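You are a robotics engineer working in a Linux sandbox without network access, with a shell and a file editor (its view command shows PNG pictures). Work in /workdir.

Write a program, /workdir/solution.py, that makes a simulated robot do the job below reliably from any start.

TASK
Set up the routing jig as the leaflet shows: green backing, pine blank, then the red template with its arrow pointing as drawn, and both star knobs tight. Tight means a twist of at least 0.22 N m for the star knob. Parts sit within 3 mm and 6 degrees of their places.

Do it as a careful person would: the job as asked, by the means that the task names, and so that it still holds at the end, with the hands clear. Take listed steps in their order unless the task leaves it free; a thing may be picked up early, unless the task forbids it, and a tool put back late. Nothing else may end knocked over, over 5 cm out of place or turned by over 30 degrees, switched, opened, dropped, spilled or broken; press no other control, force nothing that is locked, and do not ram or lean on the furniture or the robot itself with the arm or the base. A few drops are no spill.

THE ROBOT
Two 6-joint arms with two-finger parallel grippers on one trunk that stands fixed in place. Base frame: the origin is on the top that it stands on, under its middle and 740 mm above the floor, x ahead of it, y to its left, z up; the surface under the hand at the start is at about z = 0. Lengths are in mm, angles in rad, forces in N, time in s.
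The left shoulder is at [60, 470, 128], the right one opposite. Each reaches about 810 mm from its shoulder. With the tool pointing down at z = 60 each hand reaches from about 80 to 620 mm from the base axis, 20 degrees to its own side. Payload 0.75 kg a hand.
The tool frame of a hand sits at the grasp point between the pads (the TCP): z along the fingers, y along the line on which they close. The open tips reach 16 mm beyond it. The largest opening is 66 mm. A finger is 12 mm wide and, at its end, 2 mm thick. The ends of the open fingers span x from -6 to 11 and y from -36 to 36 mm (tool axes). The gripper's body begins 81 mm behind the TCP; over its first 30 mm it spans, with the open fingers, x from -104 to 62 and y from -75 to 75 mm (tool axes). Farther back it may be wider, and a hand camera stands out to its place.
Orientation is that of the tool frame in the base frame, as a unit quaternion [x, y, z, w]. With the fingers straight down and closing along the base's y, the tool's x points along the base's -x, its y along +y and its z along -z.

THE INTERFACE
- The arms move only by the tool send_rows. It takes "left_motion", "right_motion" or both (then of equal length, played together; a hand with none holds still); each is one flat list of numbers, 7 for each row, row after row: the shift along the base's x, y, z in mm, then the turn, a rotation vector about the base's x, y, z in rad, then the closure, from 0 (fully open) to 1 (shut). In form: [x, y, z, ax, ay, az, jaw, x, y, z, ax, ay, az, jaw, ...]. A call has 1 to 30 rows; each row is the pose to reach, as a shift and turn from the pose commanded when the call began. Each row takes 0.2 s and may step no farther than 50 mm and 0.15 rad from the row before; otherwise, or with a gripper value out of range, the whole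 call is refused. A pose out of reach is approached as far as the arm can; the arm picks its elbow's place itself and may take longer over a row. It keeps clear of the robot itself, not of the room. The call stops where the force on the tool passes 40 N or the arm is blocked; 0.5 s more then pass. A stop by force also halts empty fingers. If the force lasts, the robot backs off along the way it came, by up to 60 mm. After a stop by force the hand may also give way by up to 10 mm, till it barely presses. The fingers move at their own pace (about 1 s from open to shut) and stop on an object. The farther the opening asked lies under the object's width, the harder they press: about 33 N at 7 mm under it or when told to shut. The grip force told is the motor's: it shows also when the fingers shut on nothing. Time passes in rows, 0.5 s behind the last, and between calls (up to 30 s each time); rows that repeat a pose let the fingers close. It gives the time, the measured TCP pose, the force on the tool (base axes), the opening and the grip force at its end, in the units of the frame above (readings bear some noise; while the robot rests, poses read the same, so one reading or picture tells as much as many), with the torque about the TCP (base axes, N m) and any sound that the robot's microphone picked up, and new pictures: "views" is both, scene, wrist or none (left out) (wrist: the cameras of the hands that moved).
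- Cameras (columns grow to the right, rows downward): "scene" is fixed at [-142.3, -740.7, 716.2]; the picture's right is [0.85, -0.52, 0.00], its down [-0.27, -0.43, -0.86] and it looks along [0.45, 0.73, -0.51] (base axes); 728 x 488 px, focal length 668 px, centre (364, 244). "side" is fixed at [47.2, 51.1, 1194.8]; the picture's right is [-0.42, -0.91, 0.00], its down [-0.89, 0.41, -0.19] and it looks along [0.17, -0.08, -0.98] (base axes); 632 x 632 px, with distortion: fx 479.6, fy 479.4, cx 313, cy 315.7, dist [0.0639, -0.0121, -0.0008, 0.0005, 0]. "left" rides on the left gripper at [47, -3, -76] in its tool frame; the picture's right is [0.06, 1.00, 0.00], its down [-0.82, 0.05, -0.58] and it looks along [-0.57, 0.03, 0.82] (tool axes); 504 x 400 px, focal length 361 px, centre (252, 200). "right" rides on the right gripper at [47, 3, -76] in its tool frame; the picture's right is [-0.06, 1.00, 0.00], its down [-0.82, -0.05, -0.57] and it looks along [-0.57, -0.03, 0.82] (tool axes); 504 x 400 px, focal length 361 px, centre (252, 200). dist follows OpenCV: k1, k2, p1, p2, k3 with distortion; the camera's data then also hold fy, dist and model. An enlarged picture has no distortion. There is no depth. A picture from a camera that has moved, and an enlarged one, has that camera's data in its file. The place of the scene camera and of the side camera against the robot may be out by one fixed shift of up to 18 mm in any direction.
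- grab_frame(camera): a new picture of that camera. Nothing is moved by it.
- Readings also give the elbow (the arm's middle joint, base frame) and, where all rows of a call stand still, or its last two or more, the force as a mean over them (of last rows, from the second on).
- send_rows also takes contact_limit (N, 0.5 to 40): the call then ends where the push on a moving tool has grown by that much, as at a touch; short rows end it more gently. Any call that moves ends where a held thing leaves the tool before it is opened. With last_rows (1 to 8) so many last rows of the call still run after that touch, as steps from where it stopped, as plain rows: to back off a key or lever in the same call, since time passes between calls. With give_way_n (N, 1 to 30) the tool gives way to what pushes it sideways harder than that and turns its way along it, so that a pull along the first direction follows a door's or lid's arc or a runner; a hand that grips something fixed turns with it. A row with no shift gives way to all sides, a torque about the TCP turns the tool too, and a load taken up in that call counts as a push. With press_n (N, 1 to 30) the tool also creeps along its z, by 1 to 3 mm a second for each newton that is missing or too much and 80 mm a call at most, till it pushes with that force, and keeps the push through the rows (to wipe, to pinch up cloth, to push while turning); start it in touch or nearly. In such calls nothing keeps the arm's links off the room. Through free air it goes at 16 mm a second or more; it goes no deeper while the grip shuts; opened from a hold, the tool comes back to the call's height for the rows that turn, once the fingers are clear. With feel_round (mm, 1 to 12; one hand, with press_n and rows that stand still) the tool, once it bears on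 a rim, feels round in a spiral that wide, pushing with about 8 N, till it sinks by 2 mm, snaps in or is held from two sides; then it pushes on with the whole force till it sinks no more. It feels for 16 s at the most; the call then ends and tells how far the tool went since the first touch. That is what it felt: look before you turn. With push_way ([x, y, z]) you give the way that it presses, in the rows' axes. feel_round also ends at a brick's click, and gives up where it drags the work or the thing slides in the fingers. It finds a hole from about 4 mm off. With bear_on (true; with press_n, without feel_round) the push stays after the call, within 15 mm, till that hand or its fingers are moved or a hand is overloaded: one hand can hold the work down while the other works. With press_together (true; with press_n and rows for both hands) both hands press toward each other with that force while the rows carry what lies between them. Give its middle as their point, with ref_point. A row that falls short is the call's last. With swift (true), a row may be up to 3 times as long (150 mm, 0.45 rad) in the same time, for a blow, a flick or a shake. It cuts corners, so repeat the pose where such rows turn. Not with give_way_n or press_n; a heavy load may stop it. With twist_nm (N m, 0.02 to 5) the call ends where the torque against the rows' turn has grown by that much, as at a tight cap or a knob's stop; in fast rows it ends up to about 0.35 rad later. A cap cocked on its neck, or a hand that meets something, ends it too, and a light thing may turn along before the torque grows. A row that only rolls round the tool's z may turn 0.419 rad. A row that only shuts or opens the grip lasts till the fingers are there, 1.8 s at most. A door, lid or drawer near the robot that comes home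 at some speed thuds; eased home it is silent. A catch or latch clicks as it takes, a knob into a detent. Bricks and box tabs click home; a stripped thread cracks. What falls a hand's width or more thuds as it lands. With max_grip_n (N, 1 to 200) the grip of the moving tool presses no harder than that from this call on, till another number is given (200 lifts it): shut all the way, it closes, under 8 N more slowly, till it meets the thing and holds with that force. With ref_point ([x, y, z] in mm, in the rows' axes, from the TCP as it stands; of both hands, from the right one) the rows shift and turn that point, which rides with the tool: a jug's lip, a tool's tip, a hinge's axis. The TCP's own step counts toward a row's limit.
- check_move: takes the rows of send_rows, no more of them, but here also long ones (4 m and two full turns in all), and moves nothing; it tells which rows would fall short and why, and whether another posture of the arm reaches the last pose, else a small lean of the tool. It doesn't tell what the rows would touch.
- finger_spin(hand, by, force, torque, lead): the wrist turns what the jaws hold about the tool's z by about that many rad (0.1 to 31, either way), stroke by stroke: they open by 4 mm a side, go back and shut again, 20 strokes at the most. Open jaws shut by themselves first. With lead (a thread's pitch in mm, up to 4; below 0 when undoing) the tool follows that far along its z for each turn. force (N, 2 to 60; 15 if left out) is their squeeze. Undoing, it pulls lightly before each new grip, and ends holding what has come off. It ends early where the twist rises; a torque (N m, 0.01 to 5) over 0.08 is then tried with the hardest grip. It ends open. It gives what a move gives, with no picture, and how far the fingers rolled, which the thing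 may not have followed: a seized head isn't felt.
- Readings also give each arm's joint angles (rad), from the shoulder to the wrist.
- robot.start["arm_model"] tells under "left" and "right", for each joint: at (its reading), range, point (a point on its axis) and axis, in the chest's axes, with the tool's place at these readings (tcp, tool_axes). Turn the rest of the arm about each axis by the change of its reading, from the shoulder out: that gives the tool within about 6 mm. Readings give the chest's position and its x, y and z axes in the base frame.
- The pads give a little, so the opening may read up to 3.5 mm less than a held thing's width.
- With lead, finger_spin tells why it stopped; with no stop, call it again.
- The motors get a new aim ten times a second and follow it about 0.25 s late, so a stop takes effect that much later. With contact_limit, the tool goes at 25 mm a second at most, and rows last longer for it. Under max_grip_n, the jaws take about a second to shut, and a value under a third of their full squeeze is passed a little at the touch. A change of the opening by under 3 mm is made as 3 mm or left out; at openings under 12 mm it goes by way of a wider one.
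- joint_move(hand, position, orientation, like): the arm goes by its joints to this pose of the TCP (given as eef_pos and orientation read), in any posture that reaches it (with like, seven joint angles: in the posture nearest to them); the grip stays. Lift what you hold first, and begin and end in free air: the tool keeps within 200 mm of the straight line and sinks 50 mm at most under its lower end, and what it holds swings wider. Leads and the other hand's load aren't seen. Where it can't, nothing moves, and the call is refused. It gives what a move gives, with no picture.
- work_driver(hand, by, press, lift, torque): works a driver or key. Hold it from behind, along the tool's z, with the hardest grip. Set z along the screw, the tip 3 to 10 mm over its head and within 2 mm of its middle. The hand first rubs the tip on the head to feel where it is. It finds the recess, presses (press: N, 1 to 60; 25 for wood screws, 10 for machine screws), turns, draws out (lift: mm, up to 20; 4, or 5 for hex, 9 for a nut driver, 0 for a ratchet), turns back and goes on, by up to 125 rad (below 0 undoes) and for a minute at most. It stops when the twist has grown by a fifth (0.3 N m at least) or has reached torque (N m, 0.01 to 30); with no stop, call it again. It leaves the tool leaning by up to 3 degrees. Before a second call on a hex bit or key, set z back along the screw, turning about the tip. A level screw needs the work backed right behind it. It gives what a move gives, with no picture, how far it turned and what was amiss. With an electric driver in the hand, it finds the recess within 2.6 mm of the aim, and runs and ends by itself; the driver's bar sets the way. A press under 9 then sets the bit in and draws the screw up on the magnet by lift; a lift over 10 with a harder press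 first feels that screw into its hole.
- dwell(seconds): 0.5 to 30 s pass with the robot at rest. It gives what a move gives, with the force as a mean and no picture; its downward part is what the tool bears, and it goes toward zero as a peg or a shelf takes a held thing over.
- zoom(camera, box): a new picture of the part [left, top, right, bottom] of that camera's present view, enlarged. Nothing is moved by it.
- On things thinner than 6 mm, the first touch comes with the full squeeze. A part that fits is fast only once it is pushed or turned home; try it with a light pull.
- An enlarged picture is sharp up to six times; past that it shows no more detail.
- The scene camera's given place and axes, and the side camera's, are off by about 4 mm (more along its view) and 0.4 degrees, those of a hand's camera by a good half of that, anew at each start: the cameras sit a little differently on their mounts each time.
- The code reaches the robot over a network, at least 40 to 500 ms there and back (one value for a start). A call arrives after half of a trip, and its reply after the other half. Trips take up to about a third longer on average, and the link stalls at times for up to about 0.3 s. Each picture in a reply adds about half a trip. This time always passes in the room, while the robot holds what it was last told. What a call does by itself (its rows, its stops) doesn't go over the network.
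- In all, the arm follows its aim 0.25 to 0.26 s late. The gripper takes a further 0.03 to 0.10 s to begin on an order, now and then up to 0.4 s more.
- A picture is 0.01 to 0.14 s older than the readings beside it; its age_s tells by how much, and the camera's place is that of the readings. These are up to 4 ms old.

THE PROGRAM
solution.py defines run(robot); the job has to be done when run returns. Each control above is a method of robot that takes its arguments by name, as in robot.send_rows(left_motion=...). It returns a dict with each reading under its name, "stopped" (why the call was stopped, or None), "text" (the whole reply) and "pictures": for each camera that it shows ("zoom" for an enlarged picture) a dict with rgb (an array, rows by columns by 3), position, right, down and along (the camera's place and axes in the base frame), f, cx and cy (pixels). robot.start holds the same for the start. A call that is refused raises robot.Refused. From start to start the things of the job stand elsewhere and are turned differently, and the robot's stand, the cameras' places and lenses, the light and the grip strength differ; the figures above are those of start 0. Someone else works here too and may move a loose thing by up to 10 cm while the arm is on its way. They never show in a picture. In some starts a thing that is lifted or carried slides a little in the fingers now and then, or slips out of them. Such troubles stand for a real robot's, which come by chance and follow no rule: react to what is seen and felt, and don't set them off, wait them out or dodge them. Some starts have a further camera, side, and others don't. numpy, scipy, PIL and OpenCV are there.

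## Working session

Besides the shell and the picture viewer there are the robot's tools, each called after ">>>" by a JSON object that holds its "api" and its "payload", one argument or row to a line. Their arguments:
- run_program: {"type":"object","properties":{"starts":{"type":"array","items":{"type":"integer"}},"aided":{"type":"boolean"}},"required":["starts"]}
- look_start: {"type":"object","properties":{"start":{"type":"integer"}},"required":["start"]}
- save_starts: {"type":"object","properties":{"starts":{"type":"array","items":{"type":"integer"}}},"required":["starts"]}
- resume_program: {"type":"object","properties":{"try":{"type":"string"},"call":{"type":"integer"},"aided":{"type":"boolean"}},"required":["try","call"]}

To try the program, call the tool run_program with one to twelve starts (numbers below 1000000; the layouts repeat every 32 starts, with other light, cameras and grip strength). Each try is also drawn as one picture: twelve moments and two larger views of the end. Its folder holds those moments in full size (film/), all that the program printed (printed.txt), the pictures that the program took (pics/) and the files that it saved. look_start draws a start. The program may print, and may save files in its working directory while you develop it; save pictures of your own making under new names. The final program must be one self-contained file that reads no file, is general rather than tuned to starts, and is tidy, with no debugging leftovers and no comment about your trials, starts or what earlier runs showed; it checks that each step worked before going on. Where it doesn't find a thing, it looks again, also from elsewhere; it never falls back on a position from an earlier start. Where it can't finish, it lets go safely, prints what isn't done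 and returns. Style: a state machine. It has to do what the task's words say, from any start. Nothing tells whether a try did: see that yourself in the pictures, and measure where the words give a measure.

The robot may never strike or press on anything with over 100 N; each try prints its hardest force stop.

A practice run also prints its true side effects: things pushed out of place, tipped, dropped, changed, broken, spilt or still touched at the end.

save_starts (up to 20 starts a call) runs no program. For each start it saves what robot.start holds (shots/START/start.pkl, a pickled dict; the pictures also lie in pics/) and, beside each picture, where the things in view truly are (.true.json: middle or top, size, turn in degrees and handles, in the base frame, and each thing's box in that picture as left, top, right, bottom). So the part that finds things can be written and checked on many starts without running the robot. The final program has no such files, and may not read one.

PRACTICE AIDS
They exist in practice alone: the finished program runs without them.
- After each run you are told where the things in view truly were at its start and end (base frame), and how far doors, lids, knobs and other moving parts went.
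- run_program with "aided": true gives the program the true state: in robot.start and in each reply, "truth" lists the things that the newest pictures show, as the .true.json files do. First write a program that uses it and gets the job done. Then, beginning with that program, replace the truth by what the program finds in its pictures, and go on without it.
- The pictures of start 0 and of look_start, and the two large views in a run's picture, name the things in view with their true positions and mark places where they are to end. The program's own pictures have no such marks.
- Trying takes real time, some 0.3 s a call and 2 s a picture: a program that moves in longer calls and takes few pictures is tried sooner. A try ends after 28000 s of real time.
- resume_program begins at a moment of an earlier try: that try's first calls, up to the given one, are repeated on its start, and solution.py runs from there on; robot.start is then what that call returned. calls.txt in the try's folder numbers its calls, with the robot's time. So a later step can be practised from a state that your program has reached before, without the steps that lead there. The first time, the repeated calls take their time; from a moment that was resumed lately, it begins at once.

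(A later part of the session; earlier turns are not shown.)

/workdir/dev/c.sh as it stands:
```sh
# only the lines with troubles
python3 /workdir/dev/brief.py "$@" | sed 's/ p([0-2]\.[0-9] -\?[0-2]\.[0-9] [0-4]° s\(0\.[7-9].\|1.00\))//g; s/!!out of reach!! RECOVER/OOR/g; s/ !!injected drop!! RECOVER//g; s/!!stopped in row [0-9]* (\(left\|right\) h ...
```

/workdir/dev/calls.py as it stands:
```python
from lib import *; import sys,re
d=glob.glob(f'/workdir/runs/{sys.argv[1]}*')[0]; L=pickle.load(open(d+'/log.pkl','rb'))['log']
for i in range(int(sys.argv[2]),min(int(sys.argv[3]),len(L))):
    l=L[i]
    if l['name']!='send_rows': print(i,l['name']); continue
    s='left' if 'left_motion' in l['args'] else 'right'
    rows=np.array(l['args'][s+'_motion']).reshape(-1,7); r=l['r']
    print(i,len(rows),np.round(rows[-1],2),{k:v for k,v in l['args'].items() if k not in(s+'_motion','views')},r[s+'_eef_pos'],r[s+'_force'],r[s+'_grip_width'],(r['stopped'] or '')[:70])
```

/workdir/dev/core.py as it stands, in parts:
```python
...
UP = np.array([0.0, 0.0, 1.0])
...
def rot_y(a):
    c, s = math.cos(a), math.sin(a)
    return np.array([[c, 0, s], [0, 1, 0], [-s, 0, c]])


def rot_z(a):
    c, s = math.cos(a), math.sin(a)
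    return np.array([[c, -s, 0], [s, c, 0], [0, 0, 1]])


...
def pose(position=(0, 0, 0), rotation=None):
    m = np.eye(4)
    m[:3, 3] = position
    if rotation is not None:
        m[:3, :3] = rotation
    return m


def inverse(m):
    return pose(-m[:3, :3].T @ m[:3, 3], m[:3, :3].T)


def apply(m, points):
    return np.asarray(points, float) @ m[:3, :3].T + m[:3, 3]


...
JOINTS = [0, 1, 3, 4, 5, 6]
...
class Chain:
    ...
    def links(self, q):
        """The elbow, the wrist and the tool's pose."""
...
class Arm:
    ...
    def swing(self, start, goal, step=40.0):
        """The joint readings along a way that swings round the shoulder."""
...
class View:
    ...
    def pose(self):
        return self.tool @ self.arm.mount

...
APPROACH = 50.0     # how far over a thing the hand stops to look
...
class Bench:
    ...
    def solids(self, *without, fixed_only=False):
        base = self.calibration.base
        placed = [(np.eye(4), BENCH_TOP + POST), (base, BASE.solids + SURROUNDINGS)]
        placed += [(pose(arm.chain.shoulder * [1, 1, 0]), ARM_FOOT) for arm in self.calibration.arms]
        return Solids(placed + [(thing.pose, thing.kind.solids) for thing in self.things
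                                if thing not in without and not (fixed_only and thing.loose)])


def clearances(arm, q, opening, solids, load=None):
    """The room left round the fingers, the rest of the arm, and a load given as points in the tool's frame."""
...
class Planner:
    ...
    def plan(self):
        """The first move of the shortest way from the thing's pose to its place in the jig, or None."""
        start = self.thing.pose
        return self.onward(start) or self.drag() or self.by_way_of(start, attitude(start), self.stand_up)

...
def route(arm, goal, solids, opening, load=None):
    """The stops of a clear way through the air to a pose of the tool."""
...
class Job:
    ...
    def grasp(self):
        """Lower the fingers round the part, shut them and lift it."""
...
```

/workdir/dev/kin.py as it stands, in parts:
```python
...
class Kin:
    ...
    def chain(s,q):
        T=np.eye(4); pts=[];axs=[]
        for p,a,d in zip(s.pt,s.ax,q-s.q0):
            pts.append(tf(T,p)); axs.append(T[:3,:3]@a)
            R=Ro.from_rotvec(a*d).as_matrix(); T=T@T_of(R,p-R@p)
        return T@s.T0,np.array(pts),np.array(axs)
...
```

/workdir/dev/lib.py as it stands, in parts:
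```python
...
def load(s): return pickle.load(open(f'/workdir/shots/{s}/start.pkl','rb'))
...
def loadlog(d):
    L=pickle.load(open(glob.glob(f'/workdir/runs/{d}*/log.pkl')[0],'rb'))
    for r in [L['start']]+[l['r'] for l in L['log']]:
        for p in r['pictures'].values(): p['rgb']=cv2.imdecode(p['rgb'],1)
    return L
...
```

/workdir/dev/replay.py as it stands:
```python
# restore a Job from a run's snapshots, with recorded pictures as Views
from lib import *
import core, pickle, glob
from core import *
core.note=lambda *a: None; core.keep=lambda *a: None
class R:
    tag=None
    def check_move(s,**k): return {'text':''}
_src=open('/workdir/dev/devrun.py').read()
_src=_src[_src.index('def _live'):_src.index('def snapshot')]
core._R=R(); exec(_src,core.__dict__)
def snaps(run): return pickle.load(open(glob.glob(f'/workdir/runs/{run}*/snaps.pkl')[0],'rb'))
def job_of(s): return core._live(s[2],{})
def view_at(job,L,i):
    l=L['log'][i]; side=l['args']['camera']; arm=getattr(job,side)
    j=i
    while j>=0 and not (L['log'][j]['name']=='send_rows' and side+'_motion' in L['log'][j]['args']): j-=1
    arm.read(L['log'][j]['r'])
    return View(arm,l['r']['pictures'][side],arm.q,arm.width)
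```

>>> {"api": "run_program", "payload": {
  "starts": [216,217,218,219,220,221,222,223,224,225,226,227]
}}

```text
start 216: the program ran to its end; ended at 1003 s after 472 calls; force stops 0; side effects: none; picture: runs/038_start216/film.png
truly, at the start (base frame, mm): aluminum fence middle [325.0, 76.0, 25.0], turned -32.0 degrees; fiberboard backing middle [277.0, 521.0, 6.0], turned 159.0 degrees; pine blank middle [525.0, -118.0, 10.0], turned -4.0 degrees; arrow template middle [333.0, 419.0, 16.0], turned 2.0 degrees; stop peg middle [502.0, 253.0, 20.0], turned 174.0 degrees; spacer collar middle [495.0, 417.0, 5.0], turned -70.0 degrees; stop peg middle [256.0, -79.0, 20.0], turned -125.0 degrees; spacer collar middle [230.0, 171.0, 5.0], turned -42.0 degrees; star knob middle [274.0, 328.0, 12.0], turned -81.0 degrees; star knob middle [133.0, 183.0, 12.0], turned 138.0 degrees; peg holder middle [398.0, -10.0, 10.0], turned -90.0 degrees; cracked pane middle [408.0, -233.0, 67.0], turned 0.0 degrees; pane stand middle [408.0, -230.0, 15.0], turned 0.0 degrees; thumb nut middle [332.0, -359.0, 149.0], turned -90.0 degrees; template rest middle [333.0, 419.0, 6.0], turned 2.0 degrees; amber pane middle [378.0, -359.0, 78.0], turned -180.0 degrees
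truly, at the end (base frame, mm): aluminum fence middle [426.0, 195.0, 25.0], turned 90.0 degrees; fiberboard backing middle [388.0, 194.0, 24.0], turned 90.0 degrees; pine blank middle [387.0, 194.0, 39.0], turned -90.0 degrees; arrow template middle [388.0, 195.0, 53.0], turned -90.0 degrees; stop peg middle [353.0, 240.0, 24.0], turned -114.0 degrees; spacer collar middle [388.0, 116.0, 62.0], turned -130.0 degrees; stop peg middle [353.0, 150.0, 24.0], turned 28.0 degrees; spacer collar middle [388.0, 275.0, 62.0], turned -8.0 degrees; star knob middle [388.0, 275.0, 79.0], turned 20.0 degrees; star knob middle [388.0, 116.0, 79.0], turned -98.0 degrees; thumb nut middle [332.0, -359.0, 149.0], turned -90.0 degrees; lantern roof middle [378.0, -405.0, 165.0], turned -90.0 degrees; thumb nut middle [424.0, -451.0, 149.0], turned -90.0 degrees; amber pane middle [332.0, -405.0, 78.0], turned -90.0 degrees; amber pane middle [378.0, -359.0, 78.0], turned -180.0 degrees; lantern frame middle [378.0, -405.0, 76.0], turned -90.0 degrees
Stopped: injected drop
Stopped: injected drop
Stopped: injected drop
The jig is set up.

start 217: the program ran to its end; ended at 1852 s after 3860 calls; force stops 0; side effects: none; picture: runs/038_start217/film.png
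truly, at the start (base frame, mm): aluminum fence middle [457.0, -114.0, 18.0], turned -94.0 degrees; fiberboard backing middle [432.0, 500.0, 6.0], turned 174.0 degrees; pine blank middle [331.0, -108.0, 10.0], turned 6.0 degrees; arrow template middle [280.0, 419.0, 16.0], turned 1.0 degrees; stop peg middle [159.0, 69.0, 20.0], turned 17.0 degrees; spacer collar middle [439.0, 329.0, 5.0], turned 51.0 degrees; stop peg middle [434.0, 235.0, 20.0], turned 57.0 degrees; spacer collar middle [167.0, 313.0, 5.0], turned -153.0 degrees; star knob middle [205.0, 217.0, 12.0], turned 153.0 degrees; star knob middle [98.0, 214.0, 12.0], turned -102.0 degrees; peg holder middle [348.0, -10.0, 10.0], turned -90.0 degrees; cracked pane middle [358.0, -233.0, 67.0], turned 0.0 degrees; template rest middle [280.0, 419.0, 6.0], turned 1.0 degrees; pane stand middle [358.0, -230.0, 15.0], turned 0.0 degrees; thumb nut middle [282.0, -359.0, 149.0], turned -90.0 degrees; routing jig leaflet middle [589.0, 110.0, 133.0], turned -89.0 degrees
truly, at the end (base frame, mm): aluminum fence middle [376.0, 195.0, 25.0], turned -90.0 degrees; fiberboard backing middle [432.0, 500.0, 6.0], turned 174.0 degrees; pine blank middle [331.0, -108.0, 10.0], turned 6.0 degrees; arrow template middle [280.0, 419.0, 16.0], turned 1.0 degrees; stop peg middle [191.0, 127.0, 6.0], turned 150.0 degrees; spacer collar middle [439.0, 329.0, 5.0], turned 51.0 degrees; stop peg middle [303.0, 240.0, 24.0], turned 14.0 degrees; spacer collar middle [167.0, 313.0, 5.0], turned -153.0 degrees; star knob middle [205.0, 217.0, 12.0], turned 153.0 degrees; star knob middle [98.0, 214.0, 12.0], turned -102.0 degrees; thumb nut middle [282.0, -359.0, 149.0], turned -90.0 degrees; lantern roof middle [328.0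, -405.0, 165.0], turned -90.0 degrees; thumb nut middle [374.0, -451.0, 149.0], turned -90.0 degrees; amber pane middle [328.0, -359.0, 78.0], turned -180.0 degrees; amber pane middle [282.0, -405.0, 78.0], turned -90.0 degrees; lantern frame middle [328.0, -405.0, 76.0], turned -90.0 degrees
Stopped: injected drop
Stopped: stopped in row 20 (left hand): the held thing left the tool; the commanded pose is now the measured one
Stopped: injected drop
Stopped: something blocks the hand
Not done: right peg, backing, blank, template, left collar, right collar, left knob, right knob

start 218: the program ran to its end; ended at 1490 s after 673 calls; force stops 0; side effects: none; picture: runs/038_start218/film.png
truly, at the start (base frame, mm): aluminum fence middle [260.0, 48.0, 18.0], turned 80.0 degrees; fiberboard backing middle [330.0, 498.0, 6.0], turned -72.0 degrees; pine blank middle [326.0, -123.0, 10.0], turned 178.0 degrees; arrow template middle [398.0, 378.0, 16.0], turned 0.0 degrees; stop peg middle [482.0, 257.0, 20.0], turned 44.0 degrees; spacer collar middle [415.0, 439.0, 5.0], turned -149.0 degrees; stop peg middle [468.0, 320.0, 20.0], turned 31.0 degrees; spacer collar middle [197.0, 63.0, 5.0], turned -78.0 degrees; star knob middle [531.0, 530.0, 12.0], turned 85.0 degrees; star knob middle [133.0, 285.0, 12.0], turned -122.0 degrees; thumb nut middle [424.0, -451.0, 149.0], turned -90.0 degrees; lantern roof middle [378.0, -405.0, 165.0], turned -90.0 degrees; amber pane middle [378.0, -451.0, 78.0], turned 0.0 degrees; thumb nut middle [332.0, -359.0, 149.0], turned -90.0 degrees; amber pane middle [332.0, -405.0, 78.0], turned -90.0 degrees; amber pane middle [378.0, -359.0, 78.0], turned -180.0 degrees
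truly, at the end (base frame, mm): aluminum fence middle [427.0, 195.0, 25.0], turned 90.0 degrees; fiberboard backing middle [388.0, 195.0, 24.0], turned -91.0 degrees; pine blank middle [387.0, 194.0, 40.0], turned -90.0 degrees; arrow template middle [388.0, 195.0, 53.0], turned -90.0 degrees; stop peg middle [353.0, 240.0, 24.0], turned 15.0 degrees; spacer collar middle [388.0, 115.0, 62.0], turned 159.0 degrees; stop peg middle [353.0, 150.0, 24.0], turned -149.0 degrees; spacer collar middle [389.0, 275.0, 62.0], turned -37.0 degrees; star knob middle [497.0, 352.0, 16.0], turned -176.0 degrees; star knob middle [388.0, 275.0, 79.0], turned 30.0 degrees; thumb nut middle [332.0, -359.0, 149.0], turned -90.0 degrees; lantern roof middle [378.0, -405.0, 165.0], turned -90.0 degrees; thumb nut middle [424.0, -451.0, 149.0], turned -90.0 degrees; amber pane middle [332.0, -405.0, 78.0], turned -90.0 degrees; amber pane middle [378.0, -359.0, 78.0], turned -180.0 degrees; amber pane middle [378.0, -451.0, 78.0], turned 0.0 degrees
Stopped: stopped in row 14 (left hand): the held thing left the tool; the commanded pose is now the measured one
The fence is not in its place.
Stopped: stopped in row 6 (left hand): the held thing left the tool; the commanded pose is now the measured one
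Stopped: stopped in row 4 (left hand): the held thing left the tool; the commanded pose is now the measured one
Stopped: stopped in row 1 (left hand): the held thing left the tool; the commanded pose is now the measured one
Stopped: injected drop
Not done: right knob

start 219: the program ran to its end; ended at 1111 s after 568 calls; force stops 0; side effects: none; picture: runs/038_start219/film.png
truly, at the start (base frame, mm): aluminum fence middle [173.0, -3.0, 18.0], turned -46.0 degrees; fiberboard backing middle [379.0, 490.0, 6.0], turned 140.0 degrees; pine blank middle [380.0, -122.0, 10.0], turned -12.0 degrees; arrow template middle [348.0, 375.0, 16.0], turned -2.0 degrees; stop peg middle [362.0, 43.0, 20.0], turned -19.0 degrees; spacer collar middle [447.0, 308.0, 5.0], turned -146.0 degrees; stop peg middle [150.0, 263.0, 20.0], turned 141.0 degrees; spacer collar middle [439.0, 250.0, 5.0], turned -151.0 degrees; star knob middle [197.0, 237.0, 12.0], turned -120.0 degrees; star knob middle [140.0, 154.0, 12.0], turned -148.0 degrees; thumb nut middle [374.0, -451.0, 149.0], turned -90.0 degrees; lantern roof middle [328.0, -405.0, 165.0], turned -90.0 degrees; amber pane middle [328.0, -359.0, 78.0], turned -180.0 degrees; amber pane middle [282.0, -405.0, 78.0], turned -90.0 degrees; lantern frame middle [328.0, -405.0, 76.0], turned -90.0 degrees; lantern leaflet middle [592.0, -555.0, 133.0], turned -90.0 degrees
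truly, at the end (base frame, mm): aluminum fence middle [377.0, 195.0, 25.0], turned 90.0 degrees; fiberboard backing middle [337.0, 194.0, 24.0], turned 90.0 degrees; pine blank middle [337.0, 196.0, 39.0], turned -90.0 degrees; arrow template middle [338.0, 195.0, 53.0], turned -90.0 degrees; stop peg middle [303.0, 240.0, 24.0], turned -46.0 degrees; spacer collar middle [337.0, 115.0, 62.0], turned -47.0 degrees; stop peg middle [303.0, 150.0, 24.0], turned 180.0 degrees; spacer collar middle [338.0, 275.0, 62.0], turned -31.0 degrees; star knob middle [338.0, 274.0, 79.0], turned 19.0 degrees; star knob middle [338.0, 115.0, 79.0], turned -47.0 degrees; thumb nut middle [282.0, -359.0, 149.0], turned -90.0 degrees; lantern roof middle [328.0, -405.0, 165.0], turned -90.0 degrees; thumb nut middle [374.0, -451.0, 149.0], turned -90.0 degrees; amber pane middle [282.0, -405.0, 78.0], turned -90.0 degrees; amber pane middle [328.0, -359.0, 78.0], turned -180.0 degrees; lantern frame middle [328.0, -405.0, 76.0], turned -90.0 degrees
Stopped: injected drop
Stopped: injected drop
Stopped: injected drop
The jig is set up.

start 220: the program ran to its end; ended at 1240 s after 602 calls; force stops 0; side effects: none; picture: runs/038_start220/film.png
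truly, at the start (base frame, mm): aluminum fence middle [359.0, -25.0, 27.0], turned 7.0 degrees; fiberboard backing middle [397.0, 499.0, 6.0], turned -30.0 degrees; pine blank middle [507.0, -164.0, 10.0], turned -144.0 degrees; arrow template middle [348.0, 378.0, 16.0], turned 0.0 degrees; stop peg middle [177.0, 178.0, 20.0], turned -180.0 degrees; spacer collar middle [465.0, 379.0, 5.0], turned 79.0 degrees; stop peg middle [159.0, 270.0, 20.0], turned 114.0 degrees; spacer collar middle [460.0, 194.0, 5.0], turned -169.0 degrees; star knob middle [201.0, 383.0, 12.0], turned 77.0 degrees; star knob middle [120.0, 128.0, 12.0], turned -46.0 degrees; thumb nut middle [374.0, -451.0, 149.0], turned -90.0 degrees; lantern roof middle [328.0, -405.0, 165.0], turned -90.0 degrees; thumb nut middle [282.0, -359.0, 149.0], turned -90.0 degrees; amber pane middle [328.0, -359.0, 78.0], turned -180.0 degrees; lantern frame middle [328.0, -405.0, 76.0], turned -90.0 degrees; lantern leaflet middle [592.0, -555.0, 133.0], turned -90.0 degrees
truly, at the end (base frame, mm): aluminum fence middle [376.0, 195.0, 25.0], turned 90.0 degrees; fiberboard backing middle [338.0, 196.0, 24.0], turned -90.0 degrees; pine blank middle [337.0, 196.0, 39.0], turned -90.0 degrees; arrow template middle [338.0, 195.0, 53.0], turned -90.0 degrees; stop peg middle [303.0, 240.0, 24.0], turned 165.0 degrees; spacer collar middle [338.0, 115.0, 62.0], turned -171.0 degrees; stop peg middle [303.0, 150.0, 24.0], turned -103.0 degrees; spacer collar middle [337.0, 274.0, 62.0], turned -66.0 degrees; star knob middle [338.0, 275.0, 79.0], turned -150.0 degrees; star knob middle [338.0, 116.0, 79.0], turned 76.0 degrees; thumb nut middle [282.0, -359.0, 149.0], turned -90.0 degrees; lantern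 roof middle [328.0, -405.0, 165.0], turned -90.0 degrees; thumb nut middle [374.0, -451.0, 149.0], turned -90.0 degrees; amber pane middle [328.0, -359.0, 78.0], turned -180.0 degrees; lantern frame middle [328.0, -405.0, 76.0], turned -90.0 degrees; cracked pane middle [358.0, -233.0, 67.0], turned 0.0 degrees
Stopped: injected drop
Stopped: injected drop
Stopped: injected drop
Stopped: stopped in row 14 (left hand): the arm was blocked (upper arm on something outside); the commanded pose is now the measured one
Stopped: stopped in row 5 (left hand): the arm was blocked (upper arm on something outside); the commanded pose is now the measured one
The jig is set up.

start 221: the program ran to its end; ended at 856 s after 406 calls; force stops 0; side effects: none; picture: runs/038_start221/film.png
truly, at the start (base frame, mm): aluminum fence middle [415.0, 8.0, 27.0], turned -100.0 degrees; fiberboard backing middle [346.0, 547.0, 6.0], turned 12.0 degrees; pine blank middle [206.0, 67.0, 10.0], turned 13.0 degrees; arrow template middle [383.0, 457.0, 16.0], turned -2.0 degrees; stop peg middle [294.0, 216.0, 20.0], turned 156.0 degrees; spacer collar middle [225.0, 451.0, 5.0], turned 26.0 degrees; stop peg middle [257.0, 292.0, 20.0], turned 69.0 degrees; spacer collar middle [475.0, 375.0, 5.0], turned 50.0 degrees; star knob middle [198.0, 373.0, 12.0], turned -102.0 degrees; star knob middle [296.0, -42.0, 12.0], turned 3.0 degrees; lantern roof middle [378.0, -355.0, 165.0], turned -90.0 degrees; amber pane middle [378.0, -401.0, 78.0], turned 0.0 degrees; thumb nut middle [332.0, -309.0, 149.0], turned -90.0 degrees; amber pane middle [378.0, -309.0, 78.0], turned -180.0 degrees; lantern frame middle [378.0, -355.0, 76.0], turned -90.0 degrees; scrap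 tray middle [408.0, -590.0, 13.0], turned -90.0 degrees
truly, at the end (base frame, mm): aluminum fence middle [427.0, 245.0, 25.0], turned -90.0 degrees; fiberboard backing middle [388.0, 245.0, 24.0], turned -90.0 degrees; pine blank middle [387.0, 245.0, 39.0], turned -90.0 degrees; arrow template middle [388.0, 245.0, 53.0], turned -90.0 degrees; stop peg middle [353.0, 200.0, 24.0], turned 150.0 degrees; spacer collar middle [388.0, 166.0, 62.0], turned -10.0 degrees; stop peg middle [353.0, 290.0, 24.0], turned 126.0 degrees; spacer collar middle [388.0, 324.0, 62.0], turned -23.0 degrees; star knob middle [388.0, 166.0, 79.0], turned 25.0 degrees; star knob middle [388.0, 325.0, 79.0], turned 150.0 degrees; thumb nut middle [332.0, -309.0, 149.0], turned -90.0 degrees; lantern roof middle [378.0, -355.0, 165.0], turned -90.0 degrees; thumb nut middle [424.0, -401.0, 149.0], turned -90.0 degrees; amber pane middle [332.0, -355.0, 78.0], turned -90.0 degrees; amber pane middle [378.0, -309.0, 78.0], turned -180.0 degrees; lantern frame middle [378.0, -355.0, 76.0], turned -90.0 degrees
Stopped: injected drop
Stopped: injected drop
Stopped: injected drop
The jig is set up.

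start 222: the program ran to its end; ended at 976 s after 435 calls; force stops 0; side effects: none; picture: runs/038_start222/film.png
truly, at the start (base frame, mm): aluminum fence middle [341.0, -24.0, 27.0], turned 14.0 degrees; fiberboard backing middle [413.0, 502.0, 6.0], turned 53.0 degrees; pine blank middle [389.0, -126.0, 10.0], turned 10.0 degrees; arrow template middle [335.0, 365.0, 16.0], turned 2.0 degrees; stop peg middle [231.0, 182.0, 20.0], turned 117.0 degrees; spacer collar middle [463.0, 120.0, 5.0], turned 162.0 degrees; stop peg middle [451.0, 170.0, 20.0], turned 93.0 degrees; spacer collar middle [268.0, 433.0, 5.0], turned 151.0 degrees; star knob middle [189.0, 346.0, 12.0], turned -138.0 degrees; star knob middle [454.0, 240.0, 12.0], turned -28.0 degrees; peg holder middle [335.0, -2.0, 10.0], turned -76.0 degrees; cracked pane middle [358.0, -233.0, 67.0], turned 0.0 degrees; pane stand middle [358.0, -230.0, 15.0], turned 0.0 degrees; template rest middle [335.0, 365.0, 6.0], turned 2.0 degrees; lantern roof middle [328.0, -405.0, 165.0], turned -90.0 degrees; routing jig leaflet middle [592.0, 195.0, 133.0], turned -90.0 degrees
truly, at the end (base frame, mm): aluminum fence middle [377.0, 195.0, 25.0], turned -90.0 degrees; fiberboard backing middle [338.0, 195.0, 24.0], turned 90.0 degrees; pine blank middle [338.0, 194.0, 39.0], turned 90.0 degrees; arrow template middle [338.0, 195.0, 53.0], turned -90.0 degrees; stop peg middle [303.0, 240.0, 24.0], turned 86.0 degrees; spacer collar middle [338.0, 274.0, 62.0], turned -53.0 degrees; stop peg middle [303.0, 150.0, 24.0], turned 151.0 degrees; spacer collar middle [338.0, 115.0, 62.0], turned 158.0 degrees; star knob middle [338.0, 116.0, 79.0], turned 16.0 degrees; star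 knob middle [338.0, 275.0, 79.0], turned -159.0 degrees; thumb nut middle [282.0, -359.0, 149.0], turned -90.0 degrees; lantern roof middle [328.0, -405.0, 165.0], turned -90.0 degrees; thumb nut middle [374.0, -451.0, 149.0], turned -90.0 degrees; lantern frame middle [328.0, -405.0, 76.0], turned -90.0 degrees; cracked pane middle [358.0, -233.0, 67.0], turned 0.0 degrees; template rest middle [335.0, 365.0, 6.0], turned 2.0 degrees
Stopped: injected drop
Stopped: injected drop
Stopped: injected drop
Stopped: stopped in row 4 (left hand): the held thing left the tool; the commanded pose is now the measured one
The jig is set up.

start 223: the program ran to its end; ended at 928 s after 564 calls; force stops 0; side effects: none; picture: runs/038_start223/film.png
truly, at the start (base frame, mm): aluminum fence middle [122.0, 155.0, 18.0], turned -2.0 degrees; fiberboard backing middle [382.0, 537.0, 6.0], turned -10.0 degrees; pine blank middle [378.0, -123.0, 10.0], turned 163.0 degrees; arrow template middle [345.0, 385.0, 16.0], turned -5.0 degrees; stop peg middle [324.0, 58.0, 20.0], turned 29.0 degrees; spacer collar middle [222.0, 72.0, 5.0], turned -71.0 degrees; stop peg middle [107.0, -24.0, 20.0], turned -178.0 degrees; spacer collar middle [169.0, 362.0, 5.0], turned 2.0 degrees; star knob middle [239.0, 245.0, 12.0], turned 28.0 degrees; star knob middle [163.0, 232.0, 12.0], turned -178.0 degrees; peg holder middle [348.0, -10.0, 10.0], turned -90.0 degrees; cracked pane middle [358.0, -233.0, 67.0], turned 0.0 degrees; pane stand middle [358.0, -230.0, 15.0], turned 0.0 degrees; thumb nut middle [282.0, -359.0, 149.0], turned -90.0 degrees; template rest middle [345.0, 385.0, 6.0], turned -5.0 degrees; amber pane middle [328.0, -359.0, 78.0],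 turned -180.0 degrees
truly, at the end (base frame, mm): aluminum fence middle [377.0, 195.0, 25.0], turned -90.0 degrees; fiberboard backing middle [338.0, 196.0, 24.0], turned -90.0 degrees; pine blank middle [338.0, 195.0, 39.0], turned -90.0 degrees; arrow template middle [338.0, 195.0, 53.0], turned -90.0 degrees; stop peg middle [303.0, 240.0, 24.0], turned 0.0 degrees; spacer collar middle [338.0, 275.0, 62.0], turned -101.0 degrees; stop peg middle [303.0, 150.0, 24.0], turned 46.0 degrees; spacer collar middle [338.0, 116.0, 62.0], turned 16.0 degrees; star knob middle [338.0, 116.0, 79.0], turned 143.0 degrees; star knob middle [338.0, 275.0, 79.0], turned -39.0 degrees; thumb nut middle [282.0, -359.0, 149.0], turned -90.0 degrees; lantern roof middle [328.0, -405.0, 165.0], turned -90.0 degrees; thumb nut middle [374.0, -451.0, 149.0], turned -90.0 degrees; amber pane middle [282.0, -405.0, 78.0], turned -90.0 degrees; amber pane middle [328.0, -359.0, 78.0], turned -180.0 degrees; lantern frame middle [328.0, -405.0, 76.0], turned -90.0 degrees
Stopped: injected drop
Stopped: injected drop
Stopped: injected drop
The jig is set up.

start 224: the program ran to its end; ended at 668 s after 353 calls; force stops 0; side effects: none; picture: runs/038_start224/film.png
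truly, at the start (base frame, mm): aluminum fence middle [166.0, 99.0, 18.0], turned -113.0 degrees; fiberboard backing middle [541.0, 512.0, 6.0], turned -5.0 degrees; pine blank middle [306.0, -65.0, 10.0], turned -179.0 degrees; arrow template middle [374.0, 423.0, 16.0], turned -6.0 degrees; stop peg middle [472.0, 271.0, 20.0], turned 157.0 degrees; spacer collar middle [279.0, 145.0, 5.0], turned -176.0 degrees; stop peg middle [489.0, 192.0, 20.0], turned 24.0 degrees; spacer collar middle [412.0, 496.0, 5.0], turned 138.0 degrees; star knob middle [230.0, 448.0, 12.0], turned 61.0 degrees; star knob middle [259.0, 321.0, 12.0], turned -114.0 degrees; thumb nut middle [424.0, -401.0, 149.0], turned -90.0 degrees; lantern roof middle [378.0, -355.0, 165.0], turned -90.0 degrees; amber pane middle [378.0, -401.0, 78.0], turned 0.0 degrees; amber pane middle [332.0, -355.0, 78.0], turned -90.0 degrees; amber pane middle [378.0, -309.0, 78.0], turned -180.0 degrees; lantern frame middle [378.0, -355.0, 76.0], turned -90.0 degrees
truly, at the end (base frame, mm): aluminum fence middle [427.0, 245.0, 25.0], turned -90.0 degrees; fiberboard backing middle [388.0, 245.0, 24.0], turned -90.0 degrees; pine blank middle [387.0, 245.0, 39.0], turned -90.0 degrees; arrow template middle [388.0, 245.0, 53.0], turned -90.0 degrees; stop peg middle [353.0, 290.0, 24.0], turned -124.0 degrees; spacer collar middle [388.0, 324.0, 62.0], turned -145.0 degrees; stop peg middle [353.0, 200.0, 24.0], turned 128.0 degrees; spacer collar middle [389.0, 165.0, 62.0], turned 93.0 degrees; star knob middle [388.0, 166.0, 79.0], turned 144.0 degrees; star knob middle [388.0, 325.0, 79.0], turned 32.0 degrees; thumb nut middle [332.0, -309.0, 149.0], turned -90.0 degrees; lantern roof middle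 [378.0, -355.0, 165.0], turned -90.0 degrees; thumb nut middle [424.0, -401.0, 149.0], turned -90.0 degrees; amber pane middle [332.0, -355.0, 78.0], turned -90.0 degrees; amber pane middle [378.0, -401.0, 78.0], turned 0.0 degrees; amber pane middle [378.0, -309.0, 78.0], turned -180.0 degrees
Stopped: injected drop
Stopped: injected drop
The jig is set up.

start 225: the program ran to its end; ended at 1094 s after 549 calls; force stops 0; side effects: none; picture: runs/038_start225/film.png
truly, at the start (base frame, mm): aluminum fence middle [350.0, -28.0, 27.0], turned -1.0 degrees; fiberboard backing middle [363.0, 497.0, 6.0], turned -10.0 degrees; pine blank middle [196.0, -168.0, 10.0], turned 8.0 degrees; arrow template middle [362.0, 377.0, 16.0], turned -2.0 degrees; stop peg middle [177.0, 7.0, 20.0], turned 171.0 degrees; spacer collar middle [196.0, 214.0, 5.0], turned 50.0 degrees; stop peg middle [119.0, 8.0, 20.0], turned -50.0 degrees; spacer collar middle [452.0, 268.0, 5.0], turned 39.0 degrees; star knob middle [166.0, 304.0, 12.0], turned 9.0 degrees; star knob middle [109.0, 222.0, 12.0], turned -168.0 degrees; peg holder middle [350.0, -5.0, 10.0], turned -91.0 degrees; cracked pane middle [358.0, -233.0, 67.0], turned 0.0 degrees; pane stand middle [358.0, -230.0, 15.0], turned 0.0 degrees; thumb nut middle [282.0, -359.0, 149.0], turned -90.0 degrees; template rest middle [362.0, 377.0, 6.0], turned -2.0 degrees; lantern roof middle [328.0, -405.0, 165.0], turned -90.0 degrees
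truly, at the end (base frame, mm): aluminum fence middle [377.0, 195.0, 25.0], turned 90.0 degrees; fiberboard backing middle [337.0, 196.0, 24.0], turned -90.0 degrees; pine blank middle [338.0, 194.0, 39.0], turned 90.0 degrees; arrow template middle [338.0, 196.0, 53.0], turned -90.0 degrees; stop peg middle [303.0, 240.0, 24.0], turned 151.0 degrees; spacer collar middle [338.0, 275.0, 62.0], turned 82.0 degrees; stop peg middle [303.0, 150.0, 24.0], turned -8.0 degrees; spacer collar middle [338.0, 116.0, 62.0], turned 112.0 degrees; star knob middle [338.0, 274.0, 79.0], turned 146.0 degrees; star knob middle [338.0, 115.0, 79.0], turned -46.0 degrees; thumb nut middle [282.0, -359.0, 149.0], turned -90.0 degrees; lantern roof middle [328.0, -405.0, 165.0], turned -90.0 degrees; thumb nut middle [374.0, -451.0, 149.0], turned -90.0 degrees; amber pane middle [282.0, -405.0, 78.0], turned -90.0 degrees; amber pane middle [328.0, -451.0, 78.0], turned 0.0 degrees; lantern frame middle [328.0, -405.0, 76.0], turned -90.0 degrees
Stopped: injected drop
Stopped: injected drop
Stopped: injected drop
The jig is set up.

start 226: the program ran to its end; ended at 1129 s after 562 calls; force stops 0; side effects: none; picture: runs/038_start226/film.png
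truly, at the start (base frame, mm): aluminum fence middle [125.0, 116.0, 18.0], turned 43.0 degrees; fiberboard backing middle [485.0, 483.0, 6.0], turned -176.0 degrees; pine blank middle [304.0, -133.0, 10.0], turned 5.0 degrees; arrow template middle [381.0, 373.0, 16.0], turned -5.0 degrees; stop peg middle [230.0, -19.0, 20.0], turned 171.0 degrees; spacer collar middle [153.0, 380.0, 5.0], turned -130.0 degrees; stop peg middle [408.0, -83.0, 20.0], turned 63.0 degrees; spacer collar middle [190.0, -45.0, 5.0], turned 105.0 degrees; star knob middle [462.0, 200.0, 12.0], turned -8.0 degrees; star knob middle [123.0, -7.0, 12.0], turned 163.0 degrees; cracked pane middle [358.0, -233.0, 67.0], turned 0.0 degrees; peg holder middle [348.0, -10.0, 10.0], turned -90.0 degrees; thumb nut middle [282.0, -359.0, 149.0], turned -90.0 degrees; pane stand middle [358.0, -230.0, 15.0], turned 0.0 degrees; amber pane middle [328.0, -359.0, 78.0], turned -180.0 degrees; lantern roof middle [328.0, -405.0, 165.0], turned -90.0 degrees
truly, at the end (base frame, mm): aluminum fence middle [377.0, 195.0, 25.0], turned 90.0 degrees; fiberboard backing middle [338.0, 196.0, 24.0], turned 90.0 degrees; pine blank middle [338.0, 194.0, 39.0], turned 90.0 degrees; arrow template middle [338.0, 195.0, 53.0], turned -90.0 degrees; stop peg middle [303.0, 240.0, 24.0], turned 159.0 degrees; spacer collar middle [338.0, 116.0, 62.0], turned -142.0 degrees; stop peg middle [303.0, 150.0, 24.0], turned 72.0 degrees; spacer collar middle [338.0, 274.0, 62.0], turned 118.0 degrees; star knob middle [338.0, 275.0, 79.0], turned -104.0 degrees; star knob middle [338.0, 116.0, 79.0], turned -105.0 degrees; thumb nut middle [282.0, -359.0, 149.0], turned -90.0 degrees; lantern roof middle [328.0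, -405.0, 165.0], turned -90.0 degrees; thumb nut middle [374.0, -451.0, 149.0], turned -90.0 degrees; amber pane middle [282.0, -405.0, 78.0], turned -90.0 degrees; amber pane middle [328.0, -359.0, 78.0], turned -180.0 degrees; lantern frame middle [328.0, -405.0, 76.0], turned -90.0 degrees
Stopped: injected drop
Stopped: injected drop
Stopped: injected drop
The jig is set up.

start 227: the program ran to its end; ended at 1193 s after 544 calls; force stops 0; side effects: none; picture: runs/038_start227/film.png
truly, at the start (base frame, mm): aluminum fence middle [281.0, 83.0, 27.0], turned 10.0 degrees; fiberboard backing middle [348.0, 605.0, 6.0], turned 120.0 degrees; pine blank middle [157.0, -11.0, 10.0], turned -174.0 degrees; arrow template middle [263.0, 466.0, 16.0], turned 2.0 degrees; stop peg middle [421.0, 478.0, 20.0], turned 146.0 degrees; spacer collar middle [239.0, 545.0, 5.0], turned -130.0 degrees; stop peg middle [370.0, 393.0, 20.0], turned -162.0 degrees; spacer collar middle [22.0, 293.0, 5.0], turned 85.0 degrees; star knob middle [134.0, 289.0, 12.0], turned -67.0 degrees; star knob middle [390.0, 296.0, 12.0], turned 0.0 degrees; thumb nut middle [324.0, -351.0, 149.0], turned -90.0 degrees; lantern leaflet middle [542.0, -455.0, 133.0], turned -90.0 degrees; lantern roof middle [278.0, -305.0, 165.0], turned -90.0 degrees; scrap tray middle [308.0, -540.0, 13.0], turned -90.0 degrees; lantern frame middle [278.0, -305.0, 76.0], turned -90.0 degrees; amber pane middle [232.0, -305.0, 78.0], turned -90.0 degrees
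truly, at the end (base frame, mm): aluminum fence middle [327.0, 295.0, 25.0], turned -90.0 degrees; fiberboard backing middle [288.0, 295.0, 24.0], turned 90.0 degrees; pine blank middle [287.0, 295.0, 39.0], turned 90.0 degrees; arrow template middle [288.0, 295.0, 53.0], turned -90.0 degrees; stop peg middle [253.0, 250.0, 24.0], turned 149.0 degrees; spacer collar middle [288.0, 374.0, 62.0], turned -141.0 degrees; stop peg middle [253.0, 340.0, 24.0], turned -129.0 degrees; spacer collar middle [287.0, 216.0, 62.0], turned 67.0 degrees; star knob middle [288.0, 375.0, 79.0], turned 74.0 degrees; star knob middle [288.0, 216.0, 79.0], turned -95.0 degrees; thumb nut middle [324.0, -351.0, 149.0], turned -90.0 degrees; lantern roof middle [278.0, -305.0, 165.0], turned -90.0 degrees; thumb nut middle [232.0, -259.0, 149.0], turned -90.0 degrees; amber pane middle [232.0, -305.0, 78.0], turned -90.0 degrees; amber pane middle [278.0, -259.0, 78.0], turned -180.0 degrees; lantern frame middle [278.0, -305.0, 76.0], turned -90.0 degrees
Stopped: injected drop
Stopped: injected drop
Stopped: injected drop
The jig is set up.
```

```bash
cd /workdir; mv dev/inject dev/inject.off; W=1100 sh dev/c.sh 038_start217 038_start218 038_start220 | cut -c1-1100; grep -c Traceback runs/038*/out.txt | grep -v ":0"; grep -n -B8 "STOPPED.*blocked" runs/038_start220/out.txt | cut -c1-140
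```

```text
== 038_start217
  84 fence: set INJ[276  54 135] SEARCH <fen 123 39 12 91> near(s0 0.6) SEARCH <peg 71 79 6 90> set set set r-0
1278 right peg: near(s0 1.3) SLIP SEARCH <peg 152 105 22 0> near(s0 0.4) INJ[262 130  86] SEARCH <tem 278 418 15 0> <bac 431 499 6 0> <bla 329 -108 9 0> <col 166 313 5 0> <kno 96 213 12 0> SEARCH <tem 279 418 15 0> <bac 431 499 6 0> <bla 328 -108 9 0> <col 437 329 5 0> <kno 204 217 12 0> SEARCH <tem 279 419 15 0> <bac 431 499 6 0> <bla 328 -108 9 0> <col 438 328 5 0> <kno 204 217 12 0> SEARCH <tem 279 419 15 0> <bac 430 499 6 0> <bla 329 -109 9 0> <col 437 329 5 0> <kno 97 214 12 0> <peg 252 127 24 86> near(s0 0.7) SEARCH <peg 254 126 6 90> near(s0 3.2) SEARCH <peg 254 125 14 84> near(s0 4.2) set near(s0 5.0) !!something blocks the hand!! RECOVER SEARCH <tem 279 419 14 0> <bac 431 499 6 0> <bla 328 -108 9 0> <col 166 313 5 0> <kno 203 217 12 0> <peg 190 126 6 90> FINISH
== 038_start218
  85 fence: SLIP p(1 6 3° s0.11) p(5 7 7° s0.21) SEARCH <fen 438 193 39 6> r-1
 215 right peg: near(s0 0.6) SLIP SEARCH <tem 400 375 15 0> <bac 332 495 6 0> <bla 326 -123 9 0> <col 417 436 5 0> <kno 134 282 12 0> <peg 490 328 6 90> set set SLIP
 403 backing: SLIP SEARCH <bac 333 494 6 0> r22
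 820 right knob: set INJ[463 409  77] SEARCH SEARCH SEARCH SEARCH SEARCH SEARCH FINISH
== 038_start220
 183 right peg: near(s0 0.8) INJ[280 167 120] SEARCH <peg 227 220 6 90> set near(s0 1.7) r-3
 304 blank: set INJ[263  19 132] SEARCH <bla 238 -4 9 0> set r5
 452 template: INJ[366 325 132] SEARCH <tem 366 348 13 19> DRAG dragged [14    0  0  ] [12  -0 -0  ] [-2  1  2.4] SEARCH <tem 366 349 13 20> SEARCH <col 469 381 5 0> <kno 206 385 12 0> <tem 366 349 12 20> SEARCH <col 466 196 5 0> <kno 206 384 12 0> <tem 366 348 12 20> set r0
 901 left knob: !!stopped in row 14 (left hand): the arm was blocked (upper arm!! RECOVER !!stopped in row 5 (left hand): the arm was blocked (upper arm o!! RECOVER SEARCH <kno 126 130 12 0> ok
456-STATE CHECK right collar t 900.1
457-   call 449
458-placed right collar [-0.79 -0.02  1.77] 0.4 deg s0.82 n1.00
459-STATE CHOOSE right collar t 901.4
460-   call 451
461-plan left 1.88 True [206. 385.  24.] [0. 0. 2.] [343. 277.  91.]
462-STATE APPROACH left knob t 901.4
463-   call 452
464:STOPPED stopped in row 14 (left hand): the arm was blocked (upper arm on something outside); the commanded pose is now the measured one
465-STATE RECOVER left knob t 905.9
466-   call 453
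467:STOPPED stopped in row 5 (left hand): the arm was blocked (upper arm on something outside); the commanded pose is now the measured one
```

```bash
cd /workdir/dev; python3 calls.py 038_start220 450 458; python3 - <<'E'
from replay import *
L=loadlog('038_start220')['log']
for i in (449,452,453,454): print(i,L[i]['r'].get('left_joint angles'),L[i]['r'].get('left_elbow'),L[i]['r'].get('right_elbow'),L[i]['r'].get('right_eef_pos'))
S=snaps('038_start220'); s=[s for s in S if s[0]==452][-1]; job=job_of(s); arm=job.left; plan=job.plan
goal=plan.thing.pose@plan.grasp.entry@pose(-UP*APPROACH); so=job.bench.solids()
stops=route(arm,goal,so,66); print(job.calibration.base[:3,3],np.round(arm.q,2),np.round(stops,2))
for q in [q for a,b in zip([arm.q]+stops,stops) for q in arm.swing(a,b)+[b]]: print(np.round(q,2),np.round(arm.chain.links(q)[0]),np.round(clearances(arm,q,66,so)[:2]))
E
grep -n -A1 "STATE SEARCH" ../runs/038_start218/out.txt | grep call | tail -n 6 | head -2;  grep -n -A1 "STATE SEARCH\|STATE APPROACH" ../runs/038_start217/out.txt | grep -v "^--" | paste - - | awk '{print $2,$3,$4,$NF}' | tail -n 17 | tr '\n' ';'
```

```text
450 grab_frame
451 check_move
452 14 [-131.45  271.86  -51.02    0.01    0.03    0.27    0.  ] {} [207.8, 377.8, 84.3] [-0.2, 0.0, -2.2] 65.5 stopped in row 14 (left hand): the arm was blocked (upper arm on somet
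453 3 [0. 0. 0. 0. 0. 0. 0.] {} [208.3, 377.4, 84.8] [0.0, 0.2, -1.1] 65.5 
454 6 [ 2.34 -1.75 53.43 -0.01 -0.01 -0.    0.  ] {} [215.8, 375.0, 119.0] [3.9, -1.6, -0.7] 65.5 stopped in row 5 (left hand): the arm was blocked (upper arm on someth
455 3 [ 0.09 -0.05  0.09 -0.   -0.   -0.    0.  ] {} [214.9, 373.7, 116.7] [1.2, -0.6, 1.5] 65.5 
456 6 [ 1.37 -1.43 51.32 -0.01 -0.    0.    0.  ] {} [216.9, 372.8, 157.0] [9.6, -5.3, -2.5] 65.5 
457 24 [ -7.84  29.81 106.88  -0.09   0.44   2.09   0.  ] {} [207.9, 401.9, 273.4] [0.5, 0.1, -1.2] 65.5 
449 [0.92, 0.347, 0.0, 1.452, 0.007, 1.347, -0.054] [156.0, 344.0, 390.0] [28.0, -484.1, 432.0] [287.7, -378.5, 310.2]
452 [0.538, -0.478, 0.0, 2.527, 0.019, 1.127, -0.157] [-13.0, 514.0, 421.9] [28.0, -484.1, 432.0] [287.7, -378.5, 310.2]
453 [0.538, -0.478, 0.0, 2.525, 0.019, 1.127, -0.157] [-13.0, 514.0, 421.9] [28.0, -484.1, 432.0] [287.7, -378.5, 310.2]
454 [0.538, -0.48, 0.0, 2.403, 0.009, 1.286, -0.178] [-14.1, 514.1, 422.0] [28.0, -484.1, 432.0] [287.7, -378.5, 310.2]
[343.69 197.11  18.  ] [ 0.92  0.35  1.45  0.01  1.35 -0.05] [[ 0.53 -0.17  2.09  0.02  1.25 -0.17]
 [ 0.53 -0.51  2.57  0.02  1.1  -0.17]]
[ 0.86  0.27  1.56  0.01  1.32 -0.07] [149. 365. 401.] [ 41. 113.]
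[ 0.81  0.2   1.67  0.01  1.29 -0.09] [141. 385. 410.] [ 49. 117.]
[ 0.75  0.12  1.76  0.01  1.27 -0.11] [130. 404. 418.] [ 51. 104.]
[ 0.69  0.05  1.85  0.01  1.26 -0.12] [117. 422. 424.] [37. 88.]
[ 0.64 -0.02  1.94  0.02  1.25 -0.14] [103. 438. 429.] [39. 73.]
[ 0.58 -0.09  2.02  0.02  1.24 -0.16] [ 86. 453. 432.] [54. 60.]
[ 0.53 -0.17  2.09  0.02  1.25 -0.17] [ 67. 466. 434.] [63. 50.]
[ 0.53 -0.17  2.09  0.02  1.25 -0.17] [ 67. 466. 434.] [63. 50.]
[ 0.53 -0.25  2.22  0.02  1.2  -0.18] [ 45. 479. 433.] [72. 38.]
[ 0.53 -0.33  2.34  0.02  1.16 -0.18] [ 24. 491. 431.] [72. 26.]
[ 0.53 -0.42  2.46  0.02  1.12 -0.18] [  2. 504. 426.] [51. 14.]
[ 0.53 -0.51  2.57  0.02  1.1  -0.17] [-22. 517. 419.] [38.  2.]
[ 0.53 -0.51  2.57  0.02  1.1  -0.17] [-22. 517. 419.] [38.  2.]
511-   call 457
523-   call 495
APPROACH fence t 3534;APPROACH fence t 3550;APPROACH left peg 3588;APPROACH right peg 3625;SEARCH right peg 3641;APPROACH right peg 3645;SEARCH right peg 3660;SEARCH right peg 3696;SEARCH right peg 3728;SEARCH right peg 3758;APPROACH right peg 3788;SEARCH right peg 3790;APPROACH right peg 3794;SEARCH right peg 3796;APPROACH right peg 3800;APPROACH right peg 3816;SEARCH right peg 3825;
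```

```bash
cd /workdir/dev; cat > an65.py <<'E'
from replay import *; import os
rows=[]
for d in sorted(glob.glob('/workdir/runs/0[23]*')):
    run=os.path.basename(d)
    try: S=snaps(run); job=job_of(S[min(1,len(S)-1)]); L=pickle.load(open(d+'/log.pkl','rb'))['log']; base=job.calibration.base
    except Exception: continue
    arm=job.left; best=None
    for i,l in enumerate(L):
        if l['name']=='send_rows' and 'left_motion' in l['args']:
            q=np.array(l['r']['left_joint angles'])[JOINTS]; out=[]
            for t in (q+arm.offset,q):
                up=rot_z(arm.chain.sign*t[0])@rot_y(t[1]); out.append(arm.chain.shoulder+np.array([-22,42,305])@up.T)
            c=404-apply(inverse(base),out[0])[1]; raw=round((base[1,3]+5)/50)*50-5+404-out[1][1]
            blocked='upper' in (l['r']['stopped'] or '')
            if best is None or (c<best[0] and not best[-1]) or blocked: best=(round(c,1),round(raw,1),run[:13],i,np.round(q[:3],2),np.round(out[0]),np.round(arm.offset[:2],3),blocked)
    if best: rows.append(best)
rows.sort(key=lambda r:r[0])
for r in rows[:14]+[r for r in rows[14:] if r[-1]]: print(*r)
E
python3 an65.py; grep -l "upper arm" ../runs/*/printed.txt
```

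```text
7.1 7.4 031_start108 336 [ 0.94 -0.33  2.43] [ 23. 592. 409.] [ 0. -0.] False
8.2 7.9 032_start130 270 [ 0.83 -0.35  2.6 ] [  6. 591. 407.] [-0. -0.] False
8.7 9.0 035_start206 980 [ 1.03 -0.31  2.4 ] [ 39. 591. 411.] [ 0.01 -0.  ] False
10.4 10.7 038_start220 454 [ 0.54 -0.48  2.4 ] [-56. 589. 388.] [0. 0.] True
10.7 10.6 020_start14 509 [ 1.03 -0.3   2.39] [ 39. 589. 412.] [ 0.01 -0.  ] False
11.3 11.3 021_start28 254 [ 0.53 -0.48  2.56] [-57. 588. 388.] [0. 0.] False
11.5 12.3 022_start62 294 [ 0.92 -0.31  2.37] [ 24. 586. 412.] [-0.01  0.  ] False
11.7 11.5 032_start124 314 [ 0.52 -0.49  2.57] [-59. 588. 387.] [0. 0.] False
12.0 8.2 031_start105 44 [ 0.98 -0.32  2.4 ] [ 33. 590. 412.] [0.02 0.01] False
13.6 14.8 026_start62 132 [ 1.21 -0.28  2.92] [ 61. 584. 415.] [-0.01  0.  ] False
14.5 10.4 021_start9 44 [ 0.98 -0.31  2.4 ] [ 34. 588. 412.] [0.02 0.01] False
17.6 16.8 032_start115 438 [ 0.46 -0.51  2.56] [-72. 584. 383.] [ 0.01 -0.  ] False
19.4 18.8 038_start217 3835 [ 1.18 -0.27  1.8 ] [ 60. 580. 417.] [0. 0.] False
20.7 22.1 027_start85 349 [ 0.83 -0.28  1.87] [ 17. 576. 415.] [-0.01  0.  ] False
../runs/038_start220/printed.txt
```

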